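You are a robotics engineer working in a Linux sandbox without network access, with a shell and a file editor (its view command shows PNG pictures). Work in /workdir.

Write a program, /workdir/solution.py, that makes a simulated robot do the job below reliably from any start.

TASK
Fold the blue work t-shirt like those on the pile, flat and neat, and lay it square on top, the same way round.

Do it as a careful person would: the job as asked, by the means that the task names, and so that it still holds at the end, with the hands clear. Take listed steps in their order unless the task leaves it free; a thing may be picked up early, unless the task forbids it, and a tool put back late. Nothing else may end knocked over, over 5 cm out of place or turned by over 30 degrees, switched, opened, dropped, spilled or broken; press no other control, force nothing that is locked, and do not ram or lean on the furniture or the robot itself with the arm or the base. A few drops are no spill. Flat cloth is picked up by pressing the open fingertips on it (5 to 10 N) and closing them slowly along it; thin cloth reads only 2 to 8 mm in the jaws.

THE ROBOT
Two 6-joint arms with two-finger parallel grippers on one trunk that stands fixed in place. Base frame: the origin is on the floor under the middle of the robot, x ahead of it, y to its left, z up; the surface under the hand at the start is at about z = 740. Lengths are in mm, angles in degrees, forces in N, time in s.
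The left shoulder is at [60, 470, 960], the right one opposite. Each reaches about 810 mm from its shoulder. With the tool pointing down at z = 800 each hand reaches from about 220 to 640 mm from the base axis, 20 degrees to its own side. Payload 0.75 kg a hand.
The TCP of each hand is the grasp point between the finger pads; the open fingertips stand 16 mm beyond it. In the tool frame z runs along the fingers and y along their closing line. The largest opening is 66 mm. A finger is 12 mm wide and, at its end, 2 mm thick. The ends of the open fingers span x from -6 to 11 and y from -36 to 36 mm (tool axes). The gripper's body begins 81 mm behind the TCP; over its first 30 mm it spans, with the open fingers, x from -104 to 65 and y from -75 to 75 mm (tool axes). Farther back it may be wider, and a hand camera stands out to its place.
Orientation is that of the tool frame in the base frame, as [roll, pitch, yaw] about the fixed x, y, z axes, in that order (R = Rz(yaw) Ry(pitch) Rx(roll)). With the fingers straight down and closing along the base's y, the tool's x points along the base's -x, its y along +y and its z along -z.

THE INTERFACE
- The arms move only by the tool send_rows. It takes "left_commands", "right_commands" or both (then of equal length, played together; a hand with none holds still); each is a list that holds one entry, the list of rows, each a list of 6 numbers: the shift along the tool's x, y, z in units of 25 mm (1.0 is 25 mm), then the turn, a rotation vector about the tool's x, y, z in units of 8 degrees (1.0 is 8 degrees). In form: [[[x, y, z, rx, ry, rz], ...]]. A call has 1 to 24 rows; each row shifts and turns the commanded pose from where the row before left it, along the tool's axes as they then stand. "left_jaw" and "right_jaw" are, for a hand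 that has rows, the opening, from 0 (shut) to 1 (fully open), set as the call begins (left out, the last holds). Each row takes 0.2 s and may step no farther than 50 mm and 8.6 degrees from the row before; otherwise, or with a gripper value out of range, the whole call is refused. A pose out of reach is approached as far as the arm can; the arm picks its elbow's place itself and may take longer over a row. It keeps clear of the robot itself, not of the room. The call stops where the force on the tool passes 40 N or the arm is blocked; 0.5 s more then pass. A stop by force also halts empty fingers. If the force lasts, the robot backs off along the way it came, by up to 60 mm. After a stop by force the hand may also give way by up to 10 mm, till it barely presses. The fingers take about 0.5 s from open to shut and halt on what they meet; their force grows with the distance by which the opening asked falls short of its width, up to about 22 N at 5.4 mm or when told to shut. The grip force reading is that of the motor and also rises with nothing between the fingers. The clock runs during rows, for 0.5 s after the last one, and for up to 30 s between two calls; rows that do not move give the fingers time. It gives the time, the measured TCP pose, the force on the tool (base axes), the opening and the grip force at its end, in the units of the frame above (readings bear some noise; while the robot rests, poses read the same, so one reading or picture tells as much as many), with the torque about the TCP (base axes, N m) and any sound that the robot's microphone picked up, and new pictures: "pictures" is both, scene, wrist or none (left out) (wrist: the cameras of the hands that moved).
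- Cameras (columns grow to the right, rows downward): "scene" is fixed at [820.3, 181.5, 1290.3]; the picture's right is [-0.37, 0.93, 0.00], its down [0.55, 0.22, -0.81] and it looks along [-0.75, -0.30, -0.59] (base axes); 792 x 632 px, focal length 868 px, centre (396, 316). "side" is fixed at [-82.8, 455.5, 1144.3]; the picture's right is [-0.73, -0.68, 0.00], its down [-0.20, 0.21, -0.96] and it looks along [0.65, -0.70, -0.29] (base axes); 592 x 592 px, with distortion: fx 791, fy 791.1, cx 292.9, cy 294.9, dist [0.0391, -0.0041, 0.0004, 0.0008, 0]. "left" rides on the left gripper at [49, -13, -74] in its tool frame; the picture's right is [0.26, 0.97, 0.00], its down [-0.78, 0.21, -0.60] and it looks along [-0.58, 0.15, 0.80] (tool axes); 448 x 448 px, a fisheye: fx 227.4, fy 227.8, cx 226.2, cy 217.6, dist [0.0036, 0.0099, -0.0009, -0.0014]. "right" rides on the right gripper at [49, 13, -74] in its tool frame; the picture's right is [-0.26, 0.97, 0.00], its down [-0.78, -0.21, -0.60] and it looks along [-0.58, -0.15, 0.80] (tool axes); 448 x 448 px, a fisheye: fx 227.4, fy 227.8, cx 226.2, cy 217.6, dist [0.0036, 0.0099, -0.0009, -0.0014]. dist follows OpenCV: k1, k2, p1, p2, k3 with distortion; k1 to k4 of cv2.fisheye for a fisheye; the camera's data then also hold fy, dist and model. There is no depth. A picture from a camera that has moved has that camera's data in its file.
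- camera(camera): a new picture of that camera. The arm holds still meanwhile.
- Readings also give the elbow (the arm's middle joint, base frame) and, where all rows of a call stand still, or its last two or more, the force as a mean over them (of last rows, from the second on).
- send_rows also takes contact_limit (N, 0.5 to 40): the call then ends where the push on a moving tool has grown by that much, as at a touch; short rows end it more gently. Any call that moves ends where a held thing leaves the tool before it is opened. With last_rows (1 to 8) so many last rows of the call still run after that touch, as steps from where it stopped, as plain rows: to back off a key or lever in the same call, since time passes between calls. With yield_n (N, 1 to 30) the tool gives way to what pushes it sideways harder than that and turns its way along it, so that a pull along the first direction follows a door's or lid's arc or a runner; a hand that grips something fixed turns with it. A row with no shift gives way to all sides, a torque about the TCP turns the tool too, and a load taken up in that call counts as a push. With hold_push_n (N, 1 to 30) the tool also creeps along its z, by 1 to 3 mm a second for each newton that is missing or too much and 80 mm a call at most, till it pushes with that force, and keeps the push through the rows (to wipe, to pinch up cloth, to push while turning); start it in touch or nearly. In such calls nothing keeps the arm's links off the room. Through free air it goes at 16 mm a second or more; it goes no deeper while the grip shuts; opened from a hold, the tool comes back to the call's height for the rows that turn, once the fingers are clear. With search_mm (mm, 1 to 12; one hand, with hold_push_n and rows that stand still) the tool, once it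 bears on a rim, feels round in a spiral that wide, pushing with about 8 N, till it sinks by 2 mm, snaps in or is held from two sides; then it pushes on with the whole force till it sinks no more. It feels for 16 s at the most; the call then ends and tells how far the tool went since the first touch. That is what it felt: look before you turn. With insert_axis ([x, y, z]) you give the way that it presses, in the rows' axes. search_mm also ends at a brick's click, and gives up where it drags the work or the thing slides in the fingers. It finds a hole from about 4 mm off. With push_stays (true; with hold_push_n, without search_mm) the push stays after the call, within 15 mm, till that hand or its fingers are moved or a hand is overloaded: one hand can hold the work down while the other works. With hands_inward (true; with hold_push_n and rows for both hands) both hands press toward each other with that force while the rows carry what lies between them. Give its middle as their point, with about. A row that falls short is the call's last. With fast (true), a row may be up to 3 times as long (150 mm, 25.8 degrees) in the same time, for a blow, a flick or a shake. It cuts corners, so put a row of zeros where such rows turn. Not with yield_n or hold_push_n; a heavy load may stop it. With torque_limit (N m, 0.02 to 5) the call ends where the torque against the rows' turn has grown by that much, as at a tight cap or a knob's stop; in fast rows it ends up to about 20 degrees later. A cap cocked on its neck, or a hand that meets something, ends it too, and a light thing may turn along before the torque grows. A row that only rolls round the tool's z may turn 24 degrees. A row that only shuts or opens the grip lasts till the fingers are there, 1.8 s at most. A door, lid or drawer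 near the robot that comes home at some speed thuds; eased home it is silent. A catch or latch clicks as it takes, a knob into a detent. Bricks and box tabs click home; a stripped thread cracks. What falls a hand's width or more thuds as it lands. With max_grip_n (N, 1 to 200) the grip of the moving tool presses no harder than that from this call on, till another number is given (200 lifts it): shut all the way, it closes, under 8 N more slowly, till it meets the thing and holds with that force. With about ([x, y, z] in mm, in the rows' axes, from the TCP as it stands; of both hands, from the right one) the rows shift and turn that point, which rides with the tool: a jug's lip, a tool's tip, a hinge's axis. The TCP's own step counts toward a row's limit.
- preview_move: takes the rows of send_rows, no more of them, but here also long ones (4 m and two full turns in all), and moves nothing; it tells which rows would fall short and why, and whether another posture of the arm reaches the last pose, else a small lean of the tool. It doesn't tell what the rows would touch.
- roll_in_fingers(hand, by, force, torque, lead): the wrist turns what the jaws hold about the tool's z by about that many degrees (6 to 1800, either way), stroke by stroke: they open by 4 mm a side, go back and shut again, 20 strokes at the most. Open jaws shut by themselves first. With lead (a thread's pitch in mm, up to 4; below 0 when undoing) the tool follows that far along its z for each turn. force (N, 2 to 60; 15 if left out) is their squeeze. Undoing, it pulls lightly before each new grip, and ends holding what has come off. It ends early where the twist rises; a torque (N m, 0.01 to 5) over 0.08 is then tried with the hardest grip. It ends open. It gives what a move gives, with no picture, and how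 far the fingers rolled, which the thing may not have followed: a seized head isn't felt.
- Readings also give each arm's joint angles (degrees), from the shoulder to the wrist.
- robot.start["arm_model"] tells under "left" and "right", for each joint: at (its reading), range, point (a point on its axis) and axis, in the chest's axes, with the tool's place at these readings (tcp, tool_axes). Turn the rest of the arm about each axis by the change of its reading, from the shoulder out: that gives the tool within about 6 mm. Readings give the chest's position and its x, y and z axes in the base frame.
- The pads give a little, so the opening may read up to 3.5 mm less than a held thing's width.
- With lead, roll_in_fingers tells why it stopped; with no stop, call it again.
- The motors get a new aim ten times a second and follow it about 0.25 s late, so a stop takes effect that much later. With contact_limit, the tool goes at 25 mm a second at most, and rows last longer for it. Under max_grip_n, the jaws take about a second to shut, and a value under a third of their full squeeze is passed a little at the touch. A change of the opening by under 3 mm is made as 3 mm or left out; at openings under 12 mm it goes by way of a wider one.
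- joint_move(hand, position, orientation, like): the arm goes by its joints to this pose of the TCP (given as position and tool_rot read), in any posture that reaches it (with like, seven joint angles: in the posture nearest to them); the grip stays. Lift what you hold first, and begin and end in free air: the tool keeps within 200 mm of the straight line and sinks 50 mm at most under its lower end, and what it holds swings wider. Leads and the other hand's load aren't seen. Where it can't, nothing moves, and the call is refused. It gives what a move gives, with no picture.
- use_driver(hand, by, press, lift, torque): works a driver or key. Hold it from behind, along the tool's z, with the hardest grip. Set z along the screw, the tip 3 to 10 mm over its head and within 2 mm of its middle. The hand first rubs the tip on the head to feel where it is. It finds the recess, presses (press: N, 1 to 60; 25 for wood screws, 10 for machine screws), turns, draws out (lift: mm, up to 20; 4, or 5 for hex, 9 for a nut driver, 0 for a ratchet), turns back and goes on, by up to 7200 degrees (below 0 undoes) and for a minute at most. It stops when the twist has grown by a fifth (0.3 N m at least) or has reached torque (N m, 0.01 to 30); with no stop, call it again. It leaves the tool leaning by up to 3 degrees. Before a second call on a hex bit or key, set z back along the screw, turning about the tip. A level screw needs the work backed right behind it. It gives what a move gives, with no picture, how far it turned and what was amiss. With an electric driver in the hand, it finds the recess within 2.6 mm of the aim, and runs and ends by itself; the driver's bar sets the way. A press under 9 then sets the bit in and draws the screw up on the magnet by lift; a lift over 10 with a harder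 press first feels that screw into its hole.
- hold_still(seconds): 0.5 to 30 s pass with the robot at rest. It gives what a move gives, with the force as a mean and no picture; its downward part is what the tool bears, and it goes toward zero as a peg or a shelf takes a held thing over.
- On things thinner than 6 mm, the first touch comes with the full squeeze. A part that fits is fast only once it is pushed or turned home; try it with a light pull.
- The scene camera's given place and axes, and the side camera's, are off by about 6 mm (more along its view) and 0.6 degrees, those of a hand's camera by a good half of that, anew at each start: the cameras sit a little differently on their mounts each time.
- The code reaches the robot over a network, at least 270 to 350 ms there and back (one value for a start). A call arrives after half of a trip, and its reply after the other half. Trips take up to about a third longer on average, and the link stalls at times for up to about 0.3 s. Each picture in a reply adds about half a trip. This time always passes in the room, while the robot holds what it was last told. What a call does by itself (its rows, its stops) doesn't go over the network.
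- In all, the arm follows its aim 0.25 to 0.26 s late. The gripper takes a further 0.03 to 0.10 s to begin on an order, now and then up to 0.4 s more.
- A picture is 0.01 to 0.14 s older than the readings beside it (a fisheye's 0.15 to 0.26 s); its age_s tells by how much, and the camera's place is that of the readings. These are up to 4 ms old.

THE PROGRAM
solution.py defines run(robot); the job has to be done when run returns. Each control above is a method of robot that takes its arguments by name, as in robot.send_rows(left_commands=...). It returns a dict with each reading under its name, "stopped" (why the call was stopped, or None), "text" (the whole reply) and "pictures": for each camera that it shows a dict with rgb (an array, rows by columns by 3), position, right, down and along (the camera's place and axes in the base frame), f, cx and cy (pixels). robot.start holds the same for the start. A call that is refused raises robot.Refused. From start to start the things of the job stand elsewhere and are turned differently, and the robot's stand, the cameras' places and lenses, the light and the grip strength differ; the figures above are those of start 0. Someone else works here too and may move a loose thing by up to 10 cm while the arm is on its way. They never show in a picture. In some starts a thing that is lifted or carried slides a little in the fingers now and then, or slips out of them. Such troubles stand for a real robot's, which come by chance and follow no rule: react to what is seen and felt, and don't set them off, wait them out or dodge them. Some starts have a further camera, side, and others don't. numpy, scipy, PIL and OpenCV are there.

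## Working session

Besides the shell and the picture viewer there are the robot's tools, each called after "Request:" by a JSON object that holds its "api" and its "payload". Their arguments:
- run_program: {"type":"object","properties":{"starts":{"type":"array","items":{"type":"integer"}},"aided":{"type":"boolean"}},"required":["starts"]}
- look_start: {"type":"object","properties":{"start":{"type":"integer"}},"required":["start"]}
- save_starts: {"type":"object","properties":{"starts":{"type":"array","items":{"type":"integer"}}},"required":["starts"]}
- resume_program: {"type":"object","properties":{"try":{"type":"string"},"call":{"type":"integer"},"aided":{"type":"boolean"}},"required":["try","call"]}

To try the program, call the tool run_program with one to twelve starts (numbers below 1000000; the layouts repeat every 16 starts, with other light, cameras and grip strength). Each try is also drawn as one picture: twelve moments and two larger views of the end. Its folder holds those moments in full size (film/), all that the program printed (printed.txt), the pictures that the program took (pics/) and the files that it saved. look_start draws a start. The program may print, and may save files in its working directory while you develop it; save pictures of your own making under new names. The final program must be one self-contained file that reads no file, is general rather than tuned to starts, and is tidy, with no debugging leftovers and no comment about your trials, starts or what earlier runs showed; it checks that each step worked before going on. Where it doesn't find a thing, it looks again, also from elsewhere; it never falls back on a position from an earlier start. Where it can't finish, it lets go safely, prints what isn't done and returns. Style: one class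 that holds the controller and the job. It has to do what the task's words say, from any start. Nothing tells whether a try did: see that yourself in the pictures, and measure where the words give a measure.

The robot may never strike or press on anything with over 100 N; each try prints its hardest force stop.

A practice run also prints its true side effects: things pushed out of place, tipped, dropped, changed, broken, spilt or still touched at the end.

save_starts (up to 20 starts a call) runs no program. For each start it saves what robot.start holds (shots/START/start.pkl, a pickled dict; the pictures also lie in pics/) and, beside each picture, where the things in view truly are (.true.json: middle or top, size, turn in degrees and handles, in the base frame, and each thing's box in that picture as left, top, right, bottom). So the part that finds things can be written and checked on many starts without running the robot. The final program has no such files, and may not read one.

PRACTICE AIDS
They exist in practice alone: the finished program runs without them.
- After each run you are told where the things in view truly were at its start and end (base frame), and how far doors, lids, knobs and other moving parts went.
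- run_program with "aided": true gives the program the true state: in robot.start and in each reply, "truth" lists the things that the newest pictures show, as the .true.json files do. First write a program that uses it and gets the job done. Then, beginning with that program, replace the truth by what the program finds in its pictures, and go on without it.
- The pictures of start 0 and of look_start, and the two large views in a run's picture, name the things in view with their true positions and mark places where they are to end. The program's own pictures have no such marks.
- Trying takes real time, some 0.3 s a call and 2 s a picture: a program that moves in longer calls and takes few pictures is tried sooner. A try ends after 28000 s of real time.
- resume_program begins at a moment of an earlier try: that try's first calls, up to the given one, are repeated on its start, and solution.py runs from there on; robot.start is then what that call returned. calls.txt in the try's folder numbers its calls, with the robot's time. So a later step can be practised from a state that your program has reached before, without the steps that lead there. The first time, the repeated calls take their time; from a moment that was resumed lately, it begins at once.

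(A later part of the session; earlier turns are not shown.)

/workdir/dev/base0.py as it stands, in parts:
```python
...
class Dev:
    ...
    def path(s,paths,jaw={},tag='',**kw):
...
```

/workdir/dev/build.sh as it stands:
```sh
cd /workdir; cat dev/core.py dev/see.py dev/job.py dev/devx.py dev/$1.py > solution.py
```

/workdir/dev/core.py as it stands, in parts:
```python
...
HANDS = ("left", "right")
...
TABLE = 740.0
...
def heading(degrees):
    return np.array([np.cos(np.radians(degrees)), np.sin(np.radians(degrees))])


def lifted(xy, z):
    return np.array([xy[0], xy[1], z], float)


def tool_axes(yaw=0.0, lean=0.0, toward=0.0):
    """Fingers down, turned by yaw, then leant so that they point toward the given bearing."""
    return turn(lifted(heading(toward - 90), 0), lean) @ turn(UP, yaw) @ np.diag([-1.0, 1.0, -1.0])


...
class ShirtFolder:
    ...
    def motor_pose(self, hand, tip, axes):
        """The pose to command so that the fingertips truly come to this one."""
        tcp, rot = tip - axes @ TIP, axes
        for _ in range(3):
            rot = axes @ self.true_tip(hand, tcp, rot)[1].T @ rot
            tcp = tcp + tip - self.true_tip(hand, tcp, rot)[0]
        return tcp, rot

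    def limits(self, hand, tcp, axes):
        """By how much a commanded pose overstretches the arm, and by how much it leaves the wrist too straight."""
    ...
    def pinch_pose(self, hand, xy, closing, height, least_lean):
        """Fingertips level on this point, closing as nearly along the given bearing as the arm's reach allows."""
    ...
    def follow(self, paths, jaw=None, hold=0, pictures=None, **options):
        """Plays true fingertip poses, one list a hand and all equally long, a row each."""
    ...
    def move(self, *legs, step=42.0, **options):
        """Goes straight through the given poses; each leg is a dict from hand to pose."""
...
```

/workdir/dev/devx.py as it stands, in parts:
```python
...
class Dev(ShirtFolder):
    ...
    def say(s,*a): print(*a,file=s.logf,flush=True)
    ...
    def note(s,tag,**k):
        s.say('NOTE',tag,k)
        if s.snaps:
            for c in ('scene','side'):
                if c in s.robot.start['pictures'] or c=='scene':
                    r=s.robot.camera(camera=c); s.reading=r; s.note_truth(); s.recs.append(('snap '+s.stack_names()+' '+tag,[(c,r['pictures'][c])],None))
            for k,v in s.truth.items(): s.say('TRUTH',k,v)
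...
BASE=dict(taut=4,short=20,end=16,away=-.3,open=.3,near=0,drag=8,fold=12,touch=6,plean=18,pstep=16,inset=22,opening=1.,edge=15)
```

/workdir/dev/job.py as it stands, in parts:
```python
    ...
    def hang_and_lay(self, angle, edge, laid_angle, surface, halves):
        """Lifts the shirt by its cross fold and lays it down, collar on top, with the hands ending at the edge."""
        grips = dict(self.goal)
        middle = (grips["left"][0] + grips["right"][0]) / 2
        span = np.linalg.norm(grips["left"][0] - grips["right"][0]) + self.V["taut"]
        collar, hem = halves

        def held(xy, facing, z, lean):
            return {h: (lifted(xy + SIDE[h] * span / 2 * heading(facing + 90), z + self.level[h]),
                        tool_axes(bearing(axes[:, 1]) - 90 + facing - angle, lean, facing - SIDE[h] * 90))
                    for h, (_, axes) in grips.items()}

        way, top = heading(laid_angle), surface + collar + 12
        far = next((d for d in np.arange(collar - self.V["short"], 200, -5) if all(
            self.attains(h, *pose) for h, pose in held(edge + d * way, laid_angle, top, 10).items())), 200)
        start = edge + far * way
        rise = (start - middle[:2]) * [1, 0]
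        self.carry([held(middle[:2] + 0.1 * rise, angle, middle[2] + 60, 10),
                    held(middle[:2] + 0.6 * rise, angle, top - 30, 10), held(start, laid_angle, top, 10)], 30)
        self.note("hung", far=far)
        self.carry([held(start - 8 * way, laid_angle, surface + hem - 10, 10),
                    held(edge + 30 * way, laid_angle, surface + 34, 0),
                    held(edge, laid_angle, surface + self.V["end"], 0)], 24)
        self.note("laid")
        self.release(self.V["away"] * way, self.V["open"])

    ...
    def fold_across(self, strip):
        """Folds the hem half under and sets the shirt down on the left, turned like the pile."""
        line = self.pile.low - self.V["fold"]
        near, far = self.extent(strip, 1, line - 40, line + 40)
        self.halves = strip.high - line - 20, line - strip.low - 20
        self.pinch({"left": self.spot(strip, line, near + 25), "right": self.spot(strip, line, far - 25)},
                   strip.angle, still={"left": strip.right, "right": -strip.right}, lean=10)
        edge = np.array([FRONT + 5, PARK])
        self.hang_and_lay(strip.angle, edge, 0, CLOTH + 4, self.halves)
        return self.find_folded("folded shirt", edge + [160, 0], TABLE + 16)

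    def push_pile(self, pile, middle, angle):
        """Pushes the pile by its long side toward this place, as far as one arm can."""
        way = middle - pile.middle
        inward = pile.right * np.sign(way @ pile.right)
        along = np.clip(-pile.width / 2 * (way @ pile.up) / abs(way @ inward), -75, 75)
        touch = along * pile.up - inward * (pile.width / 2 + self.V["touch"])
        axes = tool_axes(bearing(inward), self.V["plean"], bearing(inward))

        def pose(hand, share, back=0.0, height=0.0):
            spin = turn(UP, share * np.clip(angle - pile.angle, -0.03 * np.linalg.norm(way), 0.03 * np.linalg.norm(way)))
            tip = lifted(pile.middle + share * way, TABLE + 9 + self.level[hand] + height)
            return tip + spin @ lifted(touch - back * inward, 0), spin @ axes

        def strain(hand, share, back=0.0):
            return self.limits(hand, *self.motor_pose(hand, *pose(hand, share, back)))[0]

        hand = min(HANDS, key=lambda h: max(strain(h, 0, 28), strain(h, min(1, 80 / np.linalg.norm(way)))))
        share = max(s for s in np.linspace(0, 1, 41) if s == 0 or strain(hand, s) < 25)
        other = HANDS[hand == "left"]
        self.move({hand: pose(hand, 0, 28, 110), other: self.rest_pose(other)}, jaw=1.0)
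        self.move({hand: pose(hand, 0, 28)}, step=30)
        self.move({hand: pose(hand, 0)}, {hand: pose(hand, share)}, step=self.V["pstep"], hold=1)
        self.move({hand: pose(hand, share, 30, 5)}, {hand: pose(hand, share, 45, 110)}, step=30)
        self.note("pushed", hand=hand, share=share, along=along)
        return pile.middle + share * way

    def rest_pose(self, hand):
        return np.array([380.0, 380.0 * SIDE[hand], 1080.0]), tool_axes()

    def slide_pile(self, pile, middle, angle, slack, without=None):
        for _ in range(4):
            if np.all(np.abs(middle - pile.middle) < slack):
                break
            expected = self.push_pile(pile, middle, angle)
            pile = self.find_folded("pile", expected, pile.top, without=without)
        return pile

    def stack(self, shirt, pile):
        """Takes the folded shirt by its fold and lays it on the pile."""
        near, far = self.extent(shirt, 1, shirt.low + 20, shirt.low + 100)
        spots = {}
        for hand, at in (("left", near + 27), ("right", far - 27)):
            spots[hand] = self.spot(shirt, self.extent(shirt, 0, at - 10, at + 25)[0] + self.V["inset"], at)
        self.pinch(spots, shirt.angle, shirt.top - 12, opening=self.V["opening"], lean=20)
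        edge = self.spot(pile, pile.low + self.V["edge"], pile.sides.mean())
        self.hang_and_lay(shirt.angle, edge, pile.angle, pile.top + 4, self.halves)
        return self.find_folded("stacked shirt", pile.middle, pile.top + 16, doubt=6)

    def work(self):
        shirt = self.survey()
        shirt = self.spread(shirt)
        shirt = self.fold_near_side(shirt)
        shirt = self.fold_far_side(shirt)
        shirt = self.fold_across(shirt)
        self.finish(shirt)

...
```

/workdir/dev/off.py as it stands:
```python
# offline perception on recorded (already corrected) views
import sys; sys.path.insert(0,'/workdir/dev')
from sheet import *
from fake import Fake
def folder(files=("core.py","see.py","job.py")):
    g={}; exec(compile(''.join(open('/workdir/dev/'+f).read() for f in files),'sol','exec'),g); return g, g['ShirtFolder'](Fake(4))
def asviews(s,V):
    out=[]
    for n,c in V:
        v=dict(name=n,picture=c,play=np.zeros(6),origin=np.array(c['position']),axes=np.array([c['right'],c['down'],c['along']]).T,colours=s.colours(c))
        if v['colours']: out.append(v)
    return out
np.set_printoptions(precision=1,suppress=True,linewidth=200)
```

```bash
cd /workdir; python3 - <<'E'
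p='/workdir/dev/job.py'; s=open(p).read()
old=s[s.index("    def push_pile("):s.index("    def rest_pose(")]
new='''    def push_pile(self, pile, middle, angle):
        """Pushes the pile by one side toward this place, as far as one arm can, and returns where it should be.

        The fingertips slip if they push more than a little askew, so the rest of the offset is steered in a bow.
        """
        way = middle - pile.middle
        ahead, depth = max(((pile.angle + 90, pile.width), (pile.angle - 90, pile.width), (pile.angle, pile.length)),
                           key=lambda face: way @ heading(face[0]))
        length = max(way @ heading(ahead), 1.0)
        last_turn = np.clip(angle - pile.angle, -0.07 * length, 0.07 * length)
        askew = np.degrees(np.arctan2(way @ heading(ahead + 90), length)) - last_turn / 2
        slip = np.clip(askew, -9, 9)
        bow = np.clip((askew - slip) * np.pi / 2, -length / 30, length / 30)
        shares = np.linspace(0, 1, int(length / self.V["pstep"]) + 2)
        facings = ahead + last_turn * shares + bow * np.sin(np.pi * shares)
        track = np.vstack([[0, 0], np.cumsum(heading((facings[1:] + facings[:-1]) / 2 + slip).T, 0)])
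        track = pile.middle + track * length / (track[-1] @ heading(ahead))

        def pose(hand, i, back=0.0, height=0.0):
            behind = (depth / 2 + self.V["touch"]) * heading(facings[i] + slip) / np.cos(np.radians(slip))
            tip = lifted(track[i] - behind - back * heading(facings[i]), TABLE + 13 + self.level[hand] + height)
            return tip, tool_axes(facings[i], self.V["plean"], facings[i])

        def strain(hand, i, back=0.0):
            return self.limits(hand, *self.motor_pose(hand, *pose(hand, i, back)))[0]

        hand = min(HANDS, key=lambda h: max(strain(h, 0, 28), strain(h, min(5, len(track) - 1))))
        other = HANDS[hand == "left"]
        last = max(i for i in range(len(track)) if i == 0 or strain(hand, i) < 25)
        self.move({hand: pose(hand, 0, 28, 110), other: self.rest_pose(other)}, jaw=1.0)
        self.move({hand: pose(hand, 0, 28)}, step=30)
        self.follow({hand: [pose(hand, 0, 14)] + [pose(hand, i) for i in range(last + 1)]}, hold=1)
        self.move({hand: pose(hand, last, 30, 5)}, {hand: pose(hand, last, 45, 110)}, step=30)
        self.note("pushed", hand=hand, last=(last, len(track)), slip=slip, bow=bow, expect=track[last], facing=facings[last])
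        return track[last]

'''
s=s.replace(old,new)
s=s.replace('"right": -strip.right}, lean=10)','"right": -strip.right}, lean=18)')
s=s.replace('''middle[2] + 60, 10),
                    held(middle[:2] + 0.6 * rise, angle, top - 30, 10),''','''middle[2] + 60, 22),
                    held(middle[:2] + 0.6 * rise, angle, top - 30, 22),''')
s=s.replace("pile.top + 4, self.halves","pile.top + 8, self.halves")
open(p,'w').write(s)
E
cat > dev/e7.py <<'E'
def run(robot):
    d=Dev(robot); d.V=dict(BASE)
    d.V.update({4:dict(opening=1.,inset=22),8:dict(opening=.65,inset=12),13:dict(opening=1.,inset=22),12:dict(opening=.8,inset=17)}.get(d.lay,{})); d.say('V',d.V)
    try: d.work()
    except Unfinished as e: print('NOT DONE',e)
E
sh dev/build.sh e7; for n in 13 12; do python3 dev/fake.py $n;  grep -v -e STATE -e TRUTH tmp/f/log.txt | sed 's/err=\[[^]]*\]//; s/F=.*//' | cut -c1-220 | awk '/NOTE|push|slide_pile:/' | grep -v -e look -e release -e ' 1080'; done; python3 - <<'E'
import sys; sys.path.insert(0,'/workdir/dev')
from off import *
g,s=folder()
for y in (-140,-90,-40,10,60):
    o=[]
    for h,x in (('left',275),('right',507)):
        p,R=s.pinch_pose(h,(x,y),90,742,18); o.append((round(g['bearing'](R[:,1])-90),round(np.degrees(np.arccos(-R[2,2])))))
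    print(y,o)
E
```

```text
calls 85 clock 214
NOTE hung {'far': np.float64(299.5074786338751)}
NOTE laid {}
slide_pile/push_pile     #56 t=128.1 r tip=[ 448.6 -615.5  855. ]  lean=18 
slide_pile/push_pile     #57 t=129.8 r tip=[ 448.6 -615.5  745. ]  lean=18 
slide_pile/push_pile     #58 t=135.4 r tip=[ 432.4 -265.3  745. ]  lean=18 
slide_pile/push_pile     #59 t=137.5 r tip=[ 432.4 -310.3  855. ]  lean=18 
NOTE pushed {'hand': 'right', 'last': (21, 22), 'slip': np.float64(2.2366034550048166), 'bow': np.float64(0.0), 'expect': array([ 426.5, -114.1]), 'facing': np.float64(90.0)}
FOUND finish/slide_pile:pile mark=[ 400.5 -114.8] top=774.0 ang=-0.0 low=-157 high=211 sides=[-146.  144.] L=368 W=290 mid=[ 427.9 -113.8] cpu=0.3
NOTE hung {'far': np.float64(334.5074786338751)}
NOTE laid {}
slide_pile/push_pile     #78 t=180.1 l tip=[426.5  75.5 855. ]  lean=18 
slide_pile/push_pile     #79 t=181.7 l tip=[426.5  75.5 745. ]  lean=18 
slide_pile/push_pile     #80 t=184.6 l tip=[430.3 -60.  745. ]  lean=20 
slide_pile/push_pile     #81 t=186.6 l tip=[429.5 -15.  855. ]  lean=18 
NOTE pushed {'hand': 'left', 'last': (7, 22), 'slip': np.float64(1.1916576030420358), 'bow': np.float64(0.0), 'expect': array([ 436.2, -214.7]), 'facing': np.float64(-89.0)}
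FOUND finish/slide_pile:pile mark=[ 412.6 -221.1] top=790.1 ang=-0.8 low=-166 high=212 sides=[-153.7  142.3] L=379 W=296 mid=[ 435.7 -215.7] cpu=0.3
slide_pile/push_pile     #85 t=196.8 r tip=[432.2 -33.7 855. ]  lean=11 
slide_pile/push_pile     #86 t=198.4 r tip=[432.2 -33.7 745. ]  lean=12 
slide_pile/push_pile     #87 t=202.7 r tip=[ 435.4 -275.9  745. ]  lean=18 
slide_pile/push_pile     #88 t=204.7 r tip=[ 434.3 -230.9  855. ]  lean=18 
NOTE pushed {'hand': 'right', 'last': (14, 15), 'slip': np.float64(2.2490719779880237), 'bow': np.float64(0.0), 'expect': array([ 445.2, -429.7]), 'facing': np.float64(-88.6)}
FOUND finish/slide_pile:pile mark=[ 422.2 -435.1] top=790.1 ang=0.8 low=-166 high=211 sides=[-153.9  141.2] L=377 W=295 mid=[ 444.8 -428.5] cpu=0.3
calls 83 clock 216
NOTE hung {'far': np.float64(308.9065803441576)}
NOTE laid {}
slide_pile/push_pile     #53 t=126.9 r tip=[ 582.3 -671.9  855. ]  lean=17 
slide_pile/push_pile     #54 t=128.6 r tip=[ 582.3 -671.9  745. ]  lean=18 
slide_pile/push_pile     #56 t=135.7 r tip=[ 455.3 -266.6  745. ]  lean=18 
slide_pile/push_pile     #57 t=137.8 r tip=[ 455.3 -311.6  855. ]  lean=18 
NOTE pushed {'hand': 'right', 'last': (24, 25), 'slip': np.float64(9.0), 'bow': np.float64(12.70985551408426), 'expect': array([ 431.3, -114.9]), 'facing': np.float64(90.0)}
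FOUND finish/slide_pile:pile mark=[ 403.9 -115.8] top=773.7 ang=1.6 low=-157 high=211 sides=[-146.7  144.7] L=368 W=291 mid=[ 431.  -114.1] cpu=0.3
NOTE hung {'far': np.float64(333.9065803441576)}
NOTE laid {}
slide_pile/push_pile     #76 t=180.4 l tip=[403.3  74.  855. ]  lean=18 
slide_pile/push_pile     #77 t=182.0 l tip=[403.3  74.  745. ]  lean=18 
slide_pile/push_pile     #78 t=185.1 l tip=[418.5 -87.9 745. ]  lean=23 
slide_pile/push_pile     #79 t=187.1 l tip=[409.8 -43.8 855. ]  lean=18 
NOTE pushed {'hand': 'left', 'last': (8, 25), 'slip': np.float64(9.0), 'bow': np.float64(10.172493821413758), 'expect': array([ 472.6, -234.9]), 'facing': np.float64(-78.79036193081544)}
FOUND finish/slide_pile:pile mark=[ 449.2 -241.7] top=789.9 ang=2.0 low=-166 high=213 sides=[-153.7  142. ] L=379 W=296 mid=[ 472.3 -235.1] cpu=0.3
slide_pile/push_pile     #83 t=197.1 r tip=[441.6 -54.2 855. ]  lean=13 
slide_pile/push_pile     #84 t=198.7 r tip=[441.6 -54.2 745. ]  lean=14 
slide_pile/push_pile     #85 t=203.4 r tip=[ 516.4 -334.   745. ]  lean=18 
slide_pile/push_pile     #86 t=205.4 r tip=[ 514.5 -289.   855. ]  lean=18 
NOTE pushed {'hand': 'right', 'last': (16, 17), 'slip': np.float64(9.0), 'bow': np.float64(8.467486454010931), 'expect': array([ 547.2, -486.6]), 'facing': np.float64(-87.6)}
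FOUND finish/slide_pile:pile mark=[ 524.3 -493.4] top=789.9 ang=1.2 low=-166 high=212 sides=[-153.3  141.7] L=378 W=295 mid=[ 547.1 -487.1] cpu=0.3
-140 [(-26, 28), (0, 18)]
-90 [(0, 18), (0, 18)]
-40 [(0, 18), (0, 18)]
10 [(0, 18), (12, 26)]
60 [(0, 18), (31, 38)]
```

Request:
{"api": "run_program", "payload": {"starts": [4,8,13,12], "aided": true}}

```text
start 4: the program crashed; ended at 128 s after 52 calls; force stops 0; side effects: shirt is still touched; picture: runs/011_start4/film.png
truly, at the start (base frame, mm): blue work t-shirt middle [438.0, 6.0, 744.0], its own corners (two of the hem, then the upper outer ends) [[238.0, -364.0, 742.0], [605.0, -352.0, 742.0], [695.0, 200.0, 742.0], [211.0, 178.0, 658.0]], the middle of its top edge [445.0, 316.0, 742.0], 78% lying open; folded blue t-shirt middle [513.0, -540.0, 769.0], turned -90.0 degrees; folded blue t-shirt middle [507.0, -534.0, 750.0], turned -93.0 degrees
truly, at the end (base frame, mm): blue work t-shirt middle [449.0, 201.0, 961.0], its own corners (two of the hem, then the upper outer ends) [[419.0, 302.0, 810.0], [457.0, 131.0, 836.0], [435.0, 179.0, 854.0], [434.0, 253.0, 855.0]], the middle of its top edge [466.0, 190.0, 775.0], 7% lying open
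Traceback (most recent call last):
  File "solution.py", line 812, in run
    try: d.work()
         ~~~~~~^^
  File "solution.py", line 738, in work
    shirt = self.fold_across(shirt)
  File "solution.py", line 672, in fold_across
    self.hang_and_lay(strip.angle, edge, 0, CLOTH + 4, self.halves)
    ~~~~~~~~~~~~~~~~~^^^^^^^^^^^^^^^^^^^^^^^^^^^^^^^^^^^^^^^^^^^^^^
  File "solution.py", line 625, in hang_and_lay
    self.note("hung", far=far)
    ~~~~~~~~~^^^^^^^^^^^^^^^^^
  File "solution.py", line 805, in note
    r=s.robot.camera(camera=c); s.reading=r; s.note_truth(); s.recs.append(('snap '+s.stack_names()+' '+tag,[(c,r['pictures'][c])],None))
                                             ~~~~~~~~~~~~^^
  File "solution.py", line 768, in note_truth
    for t in T: s.truth['shirt' if 'work' in t['name'] else 'upper' if t['centre'][2]>760 else 'lower']={k:t[k] for k in t if k not in ('name','box')}|dict(t=s.reading['clock'])
                                                                                                                                                              ~~~~~~~~~^^^^^^^^^
KeyError: 'clock'

start 8: the program crashed; ended at 129 s after 50 calls; force stops 0; side effects: shirt is still touched; picture: runs/011_start8/film.png
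truly, at the start (base frame, mm): blue work t-shirt middle [438.0, 56.0, 744.0], its own corners (two of the hem, then the upper outer ends) [[238.0, -314.0, 742.0], [605.0, -302.0, 742.0], [695.0, 250.0, 742.0], [211.0, 228.0, 658.0]], the middle of its top edge [445.0, 366.0, 742.0], 78% lying open; folded blue t-shirt middle [461.0, -492.0, 769.0], turned -90.0 degrees; folded blue t-shirt middle [455.0, -486.0, 750.0], turned -92.0 degrees
truly, at the end (base frame, mm): blue work t-shirt middle [556.0, 211.0, 965.0], its own corners (two of the hem, then the upper outer ends) [[533.0, 352.0, 827.0], [546.0, 100.0, 809.0], [547.0, 156.0, 854.0], [545.0, 260.0, 856.0]], the middle of its top edge [534.0, 187.0, 784.0], 9% lying open
Traceback (most recent call last):
  File "solution.py", line 812, in run
    try: d.work()
         ~~~~~~^^
  File "solution.py", line 738, in work
    shirt = self.fold_across(shirt)
  File "solution.py", line 672, in fold_across
    self.hang_and_lay(strip.angle, edge, 0, CLOTH + 4, self.halves)
    ~~~~~~~~~~~~~~~~~^^^^^^^^^^^^^^^^^^^^^^^^^^^^^^^^^^^^^^^^^^^^^^
  File "solution.py", line 625, in hang_and_lay
    self.note("hung", far=far)
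    ~~~~~~~~~^^^^^^^^^^^^^^^^^
  File "solution.py", line 805, in note
    r=s.robot.camera(camera=c); s.reading=r; s.note_truth(); s.recs.append(('snap '+s.stack_names()+' '+tag,[(c,r['pictures'][c])],None))
                                             ~~~~~~~~~~~~^^
  File "solution.py", line 768, in note_truth
    for t in T: s.truth['shirt' if 'work' in t['name'] else 'upper' if t['centre'][2]>760 else 'lower']={k:t[k] for k in t if k not in ('name','box')}|dict(t=s.reading['clock'])
                                                                                                                                                              ~~~~~~~~~^^^^^^^^^
KeyError: 'clock'

start 13: the program crashed; ended at 126 s after 52 calls; force stops 0; side effects: shirt is still touched; picture: runs/011_start13/film.png
truly, at the start (base frame, mm): blue work t-shirt middle [438.0, 106.0, 744.0], its own corners (two of the hem, then the upper outer ends) [[238.0, -264.0, 742.0], [605.0, -251.0, 742.0], [694.0, 300.0, 742.0], [211.0, 278.0, 658.0]], the middle of its top edge [445.0, 416.0, 742.0], 78% lying open
truly, at the end (base frame, mm): blue work t-shirt middle [455.0, 220.0, 950.0], its own corners (two of the hem, then the upper outer ends) [[435.0, 319.0, 824.0], [428.0, 117.0, 796.0], [462.0, 191.0, 845.0], [450.0, 250.0, 830.0]], the middle of its top edge [460.0, 217.0, 762.0], 9% lying open
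Traceback (most recent call last):
  File "solution.py", line 812, in run
    try: d.work()
         ~~~~~~^^
  File "solution.py", line 738, in work
    shirt = self.fold_across(shirt)
  File "solution.py", line 672, in fold_across
    self.hang_and_lay(strip.angle, edge, 0, CLOTH + 4, self.halves)
    ~~~~~~~~~~~~~~~~~^^^^^^^^^^^^^^^^^^^^^^^^^^^^^^^^^^^^^^^^^^^^^^
  File "solution.py", line 625, in hang_and_lay
    self.note("hung", far=far)
    ~~~~~~~~~^^^^^^^^^^^^^^^^^
  File "solution.py", line 805, in note
    r=s.robot.camera(camera=c); s.reading=r; s.note_truth(); s.recs.append(('snap '+s.stack_names()+' '+tag,[(c,r['pictures'][c])],None))
                                             ~~~~~~~~~~~~^^
  File "solution.py", line 768, in note_truth
    for t in T: s.truth['shirt' if 'work' in t['name'] else 'upper' if t['centre'][2]>760 else 'lower']={k:t[k] for k in t if k not in ('name','box')}|dict(t=s.reading['clock'])
                                                                                                                                                              ~~~~~~~~~^^^^^^^^^
KeyError: 'clock'

start 12: the program ran to its end; ended at 140 s after 63 calls; force stops 0; side effects: shirt is still touched; picture: runs/011_start12/film.png
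truly, at the start (base frame, mm): blue work t-shirt middle [438.0, 56.0, 744.0], its own corners (two of the hem, then the upper outer ends) [[238.0, -314.0, 742.0], [605.0, -302.0, 742.0], [695.0, 250.0, 742.0], [211.0, 228.0, 658.0]], the middle of its top edge [445.0, 366.0, 742.0], 78% lying open; folded blue t-shirt middle [551.0, -494.0, 769.0], turned -88.0 degrees; folded blue t-shirt middle [545.0, -489.0, 750.0], turned -90.0 degrees
truly, at the end (base frame, mm): blue work t-shirt middle [387.0, 58.0, 747.0], its own corners (two of the hem, then the upper outer ends) [[348.0, -294.0, 742.0], [474.0, -276.0, 741.0], [417.0, 227.0, 752.0], [412.0, 221.0, 752.0]], the middle of its top edge [398.0, 351.0, 742.0], 53% lying open
NOT DONE the fingers don't catch the cloth
```

```bash
cd /workdir; for n in 4 8 13 12; do echo == $n; cat runs/011_start$n/printed.txt; grep -e FOUND -e TEXT -e NOTE runs/011_start$n/log.txt | sed 's/np.float64//g' | cut -c1-220; done
```

```text
== 4
Traceback (most recent call last):
  File "solution.py", line 812, in run
    try: d.work()
         ~~~~~~^^
  File "solution.py", line 738, in work
    shirt = self.fold_across(shirt)
  File "solution.py", line 672, in fold_across
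    self.hang_and_lay(strip.angle, edge, 0, CLOTH + 4, self.halves)
    ~~~~~~~~~~~~~~~~~^^^^^^^^^^^^^^^^^^^^^^^^^^^^^^^^^^^^^^^^^^^^^^
  File "solution.py", line 625, in hang_and_lay
    self.note("hung", far=far)
    ~~~~~~~~~^^^^^^^^^^^^^^^^^
  File "solution.py", line 805, in note
    r=s.robot.camera(camera=c); s.reading=r; s.note_truth(); s.recs.append(('snap '+s.stack_names()+' '+tag,[(c,r['pictures'][c])],None))
                                             ~~~~~~~~~~~~^^
  File "solution.py", line 768, in note_truth
    for t in T: s.truth['shirt' if 'work' in t['name'] else 'upper' if t['centre'][2]>760 else 'lower']={k:t[k] for k in t if k not in ('name','box')}|dict(t=s.reading['clock'])
                                                                                                                                                              ~~~~~~~~~^^^^^^^^^
KeyError: 'clock'
FOUND survey:pile mark=[ 493.8 -535.8] top=771.8 ang=-0.4 low=-155 high=202 sides=[-141.6  137.9] L=358 W=280 mid=[ 517.2 -534.2] cpu=0.8
FOUND survey:shirt mark=[451.7 121.5] top=742.1 ang=90.0 low=-478 high=208 sides=[-205.4  184.6] L=686 W=390 mid=[441.2 -13.4] cpu=0.6
FOUND spread:shirt mark=[527.1 124.6] top=744.1 ang=91.2 low=-475 high=206 sides=[-247.2  212.5] L=681 W=460 mid=[512.6 -10.3] cpu=0.7
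FOUND fold_near_side:shirt mark=[380.3 124.3] top=745.9 ang=91.0 low=-476 high=207 sides=[-145.3  239.1] L=683 W=384 mid=[429.6  -9.7] cpu=0.5
FOUND fold_far_side:shirt mark=[388.4 126.1] top=750.9 ang=91.2 low=-474 high=205 sides=[-149.6  130.8] L=680 W=280 mid=[381.8  -8.8] cpu=0.5
   TEXT left hand out of reach, approached as far as the arm can: row 3 (row 3: the arm would meet the robot's body; short by 5.0 mm and 0.0 degrees)
NOTE hung {'far': 200}
== 8
Traceback (most recent call last):
  File "solution.py", line 812, in run
    try: d.work()
         ~~~~~~^^
  File "solution.py", line 738, in work
    shirt = self.fold_across(shirt)
  File "solution.py", line 672, in fold_across
    self.hang_and_lay(strip.angle, edge, 0, CLOTH + 4, self.halves)
    ~~~~~~~~~~~~~~~~~^^^^^^^^^^^^^^^^^^^^^^^^^^^^^^^^^^^^^^^^^^^^^^
  File "solution.py", line 625, in hang_and_lay
    self.note("hung", far=far)
    ~~~~~~~~~^^^^^^^^^^^^^^^^^
  File "solution.py", line 805, in note
    r=s.robot.camera(camera=c); s.reading=r; s.note_truth(); s.recs.append(('snap '+s.stack_names()+' '+tag,[(c,r['pictures'][c])],None))
                                             ~~~~~~~~~~~~^^
  File "solution.py", line 768, in note_truth
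    for t in T: s.truth['shirt' if 'work' in t['name'] else 'upper' if t['centre'][2]>760 else 'lower']={k:t[k] for k in t if k not in ('name','box')}|dict(t=s.reading['clock'])
                                                                                                                                                              ~~~~~~~~~^^^^^^^^^
KeyError: 'clock'
FOUND survey:pile mark=[ 430.8 -491.1] top=769.7 ang=-1.2 low=-154 high=203 sides=[-142.7  138.2] L=356 W=281 mid=[ 455.4 -489.4] cpu=0.8
FOUND survey:shirt mark=[445.6 170.9] top=742.1 ang=89.4 low=-480 high=209 sides=[-203.7  185.7] L=689 W=389 mid=[435.2  35.8] cpu=0.7
FOUND spread:shirt mark=[521.8 172.7] top=744.9 ang=91.0 low=-477 high=205 sides=[-252.   206.7] L=682 W=459 mid=[501.5  36.6] cpu=0.6
FOUND fold_near_side:shirt mark=[388.  167.3] top=747.1 ang=92.0 low=-474 high=207 sides=[-149.6  232.9] L=681 W=382 mid=[434.3  35.5] cpu=0.4
FOUND fold_far_side:shirt mark=[393.1 167.1] top=750.6 ang=92.4 low=-473 high=206 sides=[-152.   128.4] L=679 W=280 mid=[387.   32.8] cpu=0.5
NOTE hung {'far': (296.2341555437233)}
== 13
Traceback (most recent call last):
  File "solution.py", line 812, in run
    try: d.work()
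         ~~~~~~^^
  File "solution.py", line 738, in work
    shirt = self.fold_across(shirt)
  File "solution.py", line 672, in fold_across
    self.hang_and_lay(strip.angle, edge, 0, CLOTH + 4, self.halves)
    ~~~~~~~~~~~~~~~~~^^^^^^^^^^^^^^^^^^^^^^^^^^^^^^^^^^^^^^^^^^^^^^
  File "solution.py", line 625, in hang_and_lay
    self.note("hung", far=far)
    ~~~~~~~~~^^^^^^^^^^^^^^^^^
  File "solution.py", line 805, in note
    r=s.robot.camera(camera=c); s.reading=r; s.note_truth(); s.recs.append(('snap '+s.stack_names()+' '+tag,[(c,r['pictures'][c])],None))
                                             ~~~~~~~~~~~~^^
  File "solution.py", line 768, in note_truth
    for t in T: s.truth['shirt' if 'work' in t['name'] else 'upper' if t['centre'][2]>760 else 'lower']={k:t[k] for k in t if k not in ('name','box')}|dict(t=s.reading['clock'])
                                                                                                                                                              ~~~~~~~~~^^^^^^^^^
KeyError: 'clock'
FOUND survey:pile mark=[ 415.  -435.5] top=769.8 ang=1.2 low=-154 high=204 sides=[-142.1  138.8] L=358 W=281 mid=[ 439.7 -433.3] cpu=0.8
FOUND survey:shirt mark=[447.2 216.6] top=742.5 ang=89.0 low=-480 high=209 sides=[-204.4  186.6] L=690 W=391 mid=[435.9  81.2] cpu=0.6
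FOUND spread:shirt mark=[520.4 215.1] top=745.2 ang=91.2 low=-476 high=206 sides=[-251.8  205.6] L=682 W=457 mid=[500.1  79.5] cpu=0.7
FOUND fold_near_side:shirt mark=[376.7 212.9] top=747.4 ang=91.6 low=-477 high=207 sides=[-140.1  234.2] L=683 W=374 mid=[427.5  79.2] cpu=0.4
FOUND fold_far_side:shirt mark=[380.3 213.2] top=749.3 ang=92.0 low=-474 high=204 sides=[-142.   141.1] L=678 W=283 mid=[384.6  78.3] cpu=0.5
NOTE hung {'far': 200}
== 12
NOT DONE the fingers don't catch the cloth
FOUND survey:pile mark=[ 527.5 -499.1] top=771.9 ang=2.2 low=-156 high=202 sides=[-141.3  139. ] L=358 W=280 mid=[ 550.5 -497.1] cpu=0.8
FOUND survey:shirt mark=[446. 170.] top=741.9 ang=90.0 low=-484 high=210 sides=[-204.8  185.2] L=693 W=390 mid=[436.2  32.9] cpu=0.6
FOUND spread:shirt mark=[522.  172.4] top=743.4 ang=91.0 low=-480 high=206 sides=[-250.   216.7] L=686 W=467 mid=[507.8  35.1] cpu=0.5
FOUND fold_near_side:shirt mark=[377.5 172.5] top=745.3 ang=91.6 low=-482 high=209 sides=[-147.7  239.2] L=691 W=387 mid=[427.1  37.5] cpu=0.5
FOUND fold_far_side:shirt mark=[385.1 172.7] top=751.2 ang=91.4 low=-480 high=206 sides=[-149.6  134.1] L=686 W=284 mid=[380.7  35.8] cpu=0.5
   TEXT left hand out of reach, approached as far as the arm can: row 2 (row 2: the arm would meet the robot's body; short by 4.0 mm and 0.0 degrees)
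   TEXT left hand out of reach, approached as far as the arm can: row 1 (row 1: the arm would meet the robot's body; short by 4.0 mm and 0.0 degrees)
   TEXT left hand out of reach, approached as far as the arm can: row 1 (row 1: the arm would meet the robot's body; short by 5.0 mm and 0.0 degrees)
   TEXT left hand out of reach, approached as far as the arm can: row 1 (row 1: the arm would meet the robot's body; short by 6.0 mm and 0.0 degrees)
   TEXT left hand out of reach, approached as far as the arm can: row 3 (row 3: the arm would meet the robot's body; short by 9.0 mm and 0.0 degrees)
   TEXT left hand out of reach, approached as far as the arm can: row 1 (row 1: the arm would meet the robot's body; short by 5.0 mm and 0.0 degrees)
   TEXT left hand out of reach, approached as far as the arm can: row 1 (row 1: the arm would meet the robot's body; short by 5.0 mm and 0.0 degrees)
   TEXT left hand out of reach, approached as far as the arm can: row 1 (row 1: the arm would meet the robot's body; short by 5.0 mm and 0.0 degrees)
   TEXT left hand out of reach, approached as far as the arm can: row 3 (row 3: the arm would meet the robot's body; short by 9.0 mm and 0.0 degrees)
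   TEXT left hand out of reach, approached as far as the arm can: row 1 (row 1: the arm would meet the robot's body; short by 4.0 mm and 0.0 degrees)
   TEXT left hand out of reach, approached as far as the arm can: row 1 (row 1: the arm would meet the robot's body; short by 4.0 mm and 0.0 degrees)
   TEXT left hand out of reach, approached as far as the arm can: row 1 (row 1: the arm would meet the robot's body; short by 5.0 mm and 0.0 degrees)
```

```bash
cd /workdir; for n in 8 13; do grep -v -e STATE -e TRUTH runs/011_start$n/log.txt | grep -A40 'FOUND fold_far' | cut -c1-190; done; grep 'fold_near_side/sweep' runs/011_start*/log.txt | cut -c1-190
```

```text
FOUND fold_far_side:shirt mark=[393.1 167.1] top=750.6 ang=92.4 low=-473 high=206 sides=[-152.   128.4] L=679 W=280 mid=[387.   32.8] cpu=0.5
fold_across/pinch        #42 t=108.1 l tip=[278.8  -1.1 822.2] err=[ 2.6  2.4 -0.4] lean=18 F=[-2.9  6.5  1.8] w=66.0 g=0.0 q=[ 38.  78. -21.  62.  81.] 
fold_across/pinch        #42 t=108.1 r tip=[504.5   3.8 830.5] err=[ 2.  -2.1  2.2] lean=26 F=[-6.7 -9.8  0.7] w=66.0 g=0.1 q=[ 58.  41. -21.  63.  49.] 
fold_across/pinch        #43 t=109.3 l tip=[280.1  -6.8 771.7] err=[ 3.9 -3.2  3.1] lean=18 F=[-0.9  0.4  2. ] w=66.0 g=0.0 q=[ 43.  78. -22.  56.  84.] 
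fold_across/pinch        #43 t=109.3 r tip=[507.9   7.4 781.5] err=[5.4 1.5 7.2] lean=26 F=[0.7 0.4 2. ] w=66.0 g=0.0 q=[ 62.  42. -23.  58.  51.] 
fold_across/pinch        #44 t=110.8 l tip=[279.8  -5.3 748.4] err=[ 7.5 -4.9  9.8] lean=19 F=[ 0.2 -0.9 10.4] w=65.6 g=0.0 q=[ 45.  80. -24.  52.  86.] 
fold_across/pinch        #44 t=110.8 r tip=[502.8   6.8 752.7] err=[5.8 2.3 8.4] lean=27 F=[1.2 1.  2.9] w=66.0 g=0.1 q=[ 64.  44. -24.  54.  54.] 
fold_across/pinch        #45 t=111.9 l tip=[279.8  -5.3 748.3] err=[ 7.5 -4.9  9.7] lean=19 F=[-0.9  0.4 10.6] w=65.6 g=0.2 q=[ 45.  80. -24.  52.  86.] 
fold_across/pinch        #45 t=111.9 r tip=[503.5   7.4 750.8] err=[ 6.5  3.  10.7] lean=27 F=[-1.4 -1.5  5.3] w=66.0 g=0.1 q=[ 64.  44. -24.  54.  54.] 
fold_across/pinch        #46 t=112.9 l tip=[279.8  -5.3 748.3] err=[ 7.5 -4.9  9.7] lean=19 F=[-1.1  2.3 11.9] w=65.6 g=0.1 q=[ 45.  80. -24.  52.  86.] 
fold_across/pinch        #46 t=112.9 r tip=[504.1   7.8 750.5] err=[ 7.   3.4 12.7] lean=27 F=[-1.1  0.1  7. ] w=66.0 g=0.0 q=[ 64.  44. -24.  53.  54.] 
fold_across/pinch        #47 t=119.7 l tip=[280.6  -6.7 748.5] err=[ 8.3 -6.3 10.2] lean=19 F=[ 0.   2.4 10.2] w=8.0 g=9.1 q=[ 45.  80. -24.  52.  86.] 
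fold_across/pinch        #47 t=119.7 r tip=[503.6  10.2 749.6] err=[ 6.6  5.7 12.1] lean=27 F=[3.3 6.4 7.7] w=7.6 g=21.7 q=[ 65.  44. -25.  53.  54.] 
fold_across/hang_and_lay #49 t=128.8 l tip=[ 561.   319.  1111.1] err=[-2.2 -1.2 -1.8] lean=20 F=[-1.3 -0.8 -0.7] w=7.6 g=8.3 q=[ 26.  42.  11.  97. -78.] 
fold_across/hang_and_lay #49 t=128.8 r tip=[ 561.9   96.  1098.3] err=[ -1.3   6.2 -15.7] lean=73 F=[-1.2  0.6 -1.7] w=6.4 g=19.5 q=[ 45.  40.  20.  22. 112.] 
NOTE hung {'far': np.float64(296.2341555437233)}
FOUND fold_far_side:shirt mark=[380.3 213.2] top=749.3 ang=92.0 low=-474 high=204 sides=[-142.   141.1] L=678 W=283 mid=[384.6  78.3] cpu=0.5
fold_across/pinch        #41 t=105.4 l tip=[268.8  47.3 824.3] err=[-0.8  4.  -1.6] lean=18 F=[-1.8  5.4  1.1] w=66.0 g=0.0 q=[ 30.  93. -23.  57.  87.] 
fold_across/pinch        #41 t=105.4 r tip=[499.   51.4 824.9] err=[-2.8  0.1  1.4] lean=34 F=[-5.1 -8.6  1.5] w=65.6 g=0.1 q=[ 57.  46. -24.  46.  42.] 
fold_across/pinch        #42 t=106.8 l tip=[271.8  40.8 773.6] err=[ 2.3 -2.5  1.7] lean=18 F=[ 0.5 -1.5  1.8] w=66.0 g=0.2 q=[ 36.  93. -26.  50.  90.] 
fold_across/pinch        #42 t=106.8 r tip=[501.6  53.2 773.1] err=[-0.2  1.9  3.6] lean=34 F=[-5.2 -6.4  2.4] w=65.6 g=0.0 q=[ 62.  45. -26.  42.  45.] 
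fold_across/pinch        #43 t=108.2 l tip=[271.8  42.4 747.4] err=[ 4.5 -3.3  5.4] lean=18 F=[ 0.  -0.7  5.9] w=66.0 g=0.1 q=[ 39.  94. -27.  47.  93.] 
fold_across/pinch        #43 t=108.2 r tip=[501.1  53.4 745.1] err=[-0.9  3.9  5.6] lean=34 F=[-6.1 -8.8  5.4] w=65.6 g=0.2 q=[ 65.  45. -27.  39.  47.] 
fold_across/pinch        #44 t=109.3 l tip=[272.3  42.3 746.5] err=[ 5.  -3.4  6.3] lean=18 F=[-1.   1.5  7.4] w=66.0 g=0.1 q=[ 39.  94. -27.  47.  93.] 
fold_across/pinch        #44 t=109.3 r tip=[501.9  54.3 744.8] err=[-0.1  4.8  7.5] lean=34 F=[-4.5 -7.3  5.5] w=65.6 g=0.1 q=[ 65.  45. -28.  39.  47.] 
fold_across/pinch        #45 t=110.3 l tip=[272.4  42.2 746.4] err=[ 5.2 -3.5  6.7] lean=19 F=[-1.   2.1  9.2] w=66.0 g=0.1 q=[ 39.  94. -27.  47.  93.] 
fold_across/pinch        #45 t=110.3 r tip=[502.1  54.9 744.6] err=[0.1 5.4 9.3] lean=35 F=[-6.6 -8.5  6.9] w=65.6 g=0.0 q=[ 65.  45. -28.  38.  47.] 
fold_across/pinch        #46 t=111.9 l tip=[273.6  41.5 746.5] err=[ 6.4 -4.2  6.8] lean=19 F=[-1.2 -0.5  7.9] w=42.2 g=1.2 q=[ 39.  94. -28.  46.  93.] 
fold_across/pinch        #46 t=111.9 r tip=[502.8  55.8 744.3] err=[5.2 6.4 9. ] lean=35 F=[0.4 0.9 6.5] w=42.9 g=1.2 q=[ 65.  46. -28.  37.  47.] 
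fold_across/pinch        #47 t=113.2 l tip=[274.3  41.7 746.5] err=[ 7.  -4.   6.8] lean=19 F=[-0.4 -1.3  8. ] w=20.9 g=3.8 q=[ 39.  94. -28.  46.  94.] 
fold_across/pinch        #47 t=113.2 r tip=[499.5  54.2 744.2] err=[6.5 5.1 9. ] lean=35 F=[6.2 7.4 5.4] w=20.9 g=2.2 q=[ 64.  47. -29.  37.  49.] 
fold_across/pinch        #48 t=114.9 l tip=[274.5  40.9 746.4] err=[ 7.2 -4.8  6.7] lean=19 F=[0.1 1.9 8.7] w=11.0 g=21.2 q=[ 39.  94. -28.  46.  94.] 
fold_across/pinch        #48 t=114.9 r tip=[495.1  54.  744.2] err=[6.4 5.  8.9] lean=35 F=[4.8 5.9 5.1] w=6.8 g=26.6 q=[ 64.  49. -30.  36.  50.] 
fold_across/pinch        #49 t=116.0 l tip=[274.5  40.9 746.4] err=[ 7.2 -4.8  6.7] lean=19 F=[0.1 1.9 9.4] w=11.0 g=20.9 q=[ 39.  94. -28.  46.  94.] 
fold_across/pinch        #49 t=116.0 r tip=[495.   54.  744.3] err=[6.4 4.9 9. ] lean=35 F=[2.6 3.6 4.4] w=6.8 g=26.7 q=[ 64.  49. -30.  36.  50.] 
fold_across/hang_and_lay #51 t=125.2 l tip=[ 465.5  315.3 1108.5] err=[-1.5 -1.2 -1.2] lean=10 F=[-6.9  0.6 -5.6] w=9.5 g=22.2 q=[ 15.  58.   8. 106. -69.] 
fold_across/hang_and_lay #51 t=125.2 r tip=[ 470.1   99.2 1079.4] err=[  3.1   5.7 -26.5] lean=53 F=[ 2.5  3.5 -4.1] w=5.9 g=23.5 q=[ 38.  42.   6.  45. 119.] 
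NOTE hung {'far': 200}
runs/011_start12/log.txt:fold_near_side/sweep     #24 t=65.4 l tip=[260.7 318.1 759.6] err=[ 4.  -4.7  4.5] lean=1 F=[ 1.3 -1.3  3.3] w=3.4 g=32.7 q=[ 10. 143.   1.  25. -54.] 
runs/011_start12/log.txt:fold_near_side/sweep     #24 t=65.4 r tip=[ 274.5 -289.4  757.7] err=[7.1 6.9 2.3] lean=1 F=[1.7 1.7 2.4] w=3.9 g=31.3 q=[ 14. 136.   3.  29. -56.] 
runs/011_start13/log.txt:fold_near_side/sweep     #23 t=64.1 l tip=[260.6 359.9 759.7] err=[ 5.  -4.5  2.7] lean=1 F=[ 1.1 -0.6  2.3] w=3.7 g=33.0 q=[  9. 147.  -2.  26. -58.] 
runs/011_start13/log.txt:fold_near_side/sweep     #23 t=64.1 r tip=[ 271.5 -244.6  758.1] err=[3.1 5.9 4. ] lean=1 F=[1.  0.7 2.1] w=4.0 g=28.0 q=[ 17. 130.  -3.  29. -41.] 
runs/011_start4/log.txt:fold_near_side/sweep     #25 t=66.4 l tip=[260.4 269.4 757.3] err=[ 4.8 -4.4  4.5] lean=1 F=[ 1.1 -1.3  3.8] w=3.3 g=33.0 q=[ 15. 135.  -2.  32. -41.] 
runs/011_start4/log.txt:fold_near_side/sweep     #25 t=66.4 r tip=[ 274.8 -335.7  762. ] err=[6.3 4.2 4.3] lean=1 F=[0.9 1.4 3.7] w=3.8 g=32.1 q=[ 11. 142.  -5.  29. -59.] 
runs/011_start8/log.txt:fold_near_side/sweep     #24 t=66.7 l tip=[262.2 317.1 757.2] err=[ 5.6 -5.5  2.4] lean=1 F=[ 2.  -1.3  3.7] w=3.6 g=22.9 q=[ 12. 142.  -0.  27. -54.] 
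runs/011_start8/log.txt:fold_near_side/sweep     #24 t=66.7 r tip=[ 272.8 -288.5  762. ] err=[5.4 4.1 4.3] lean=1 F=[1.2 0.5 3.2] w=4.0 g=22.8 q=[ 14. 136.  -2.  28. -52.] 
```

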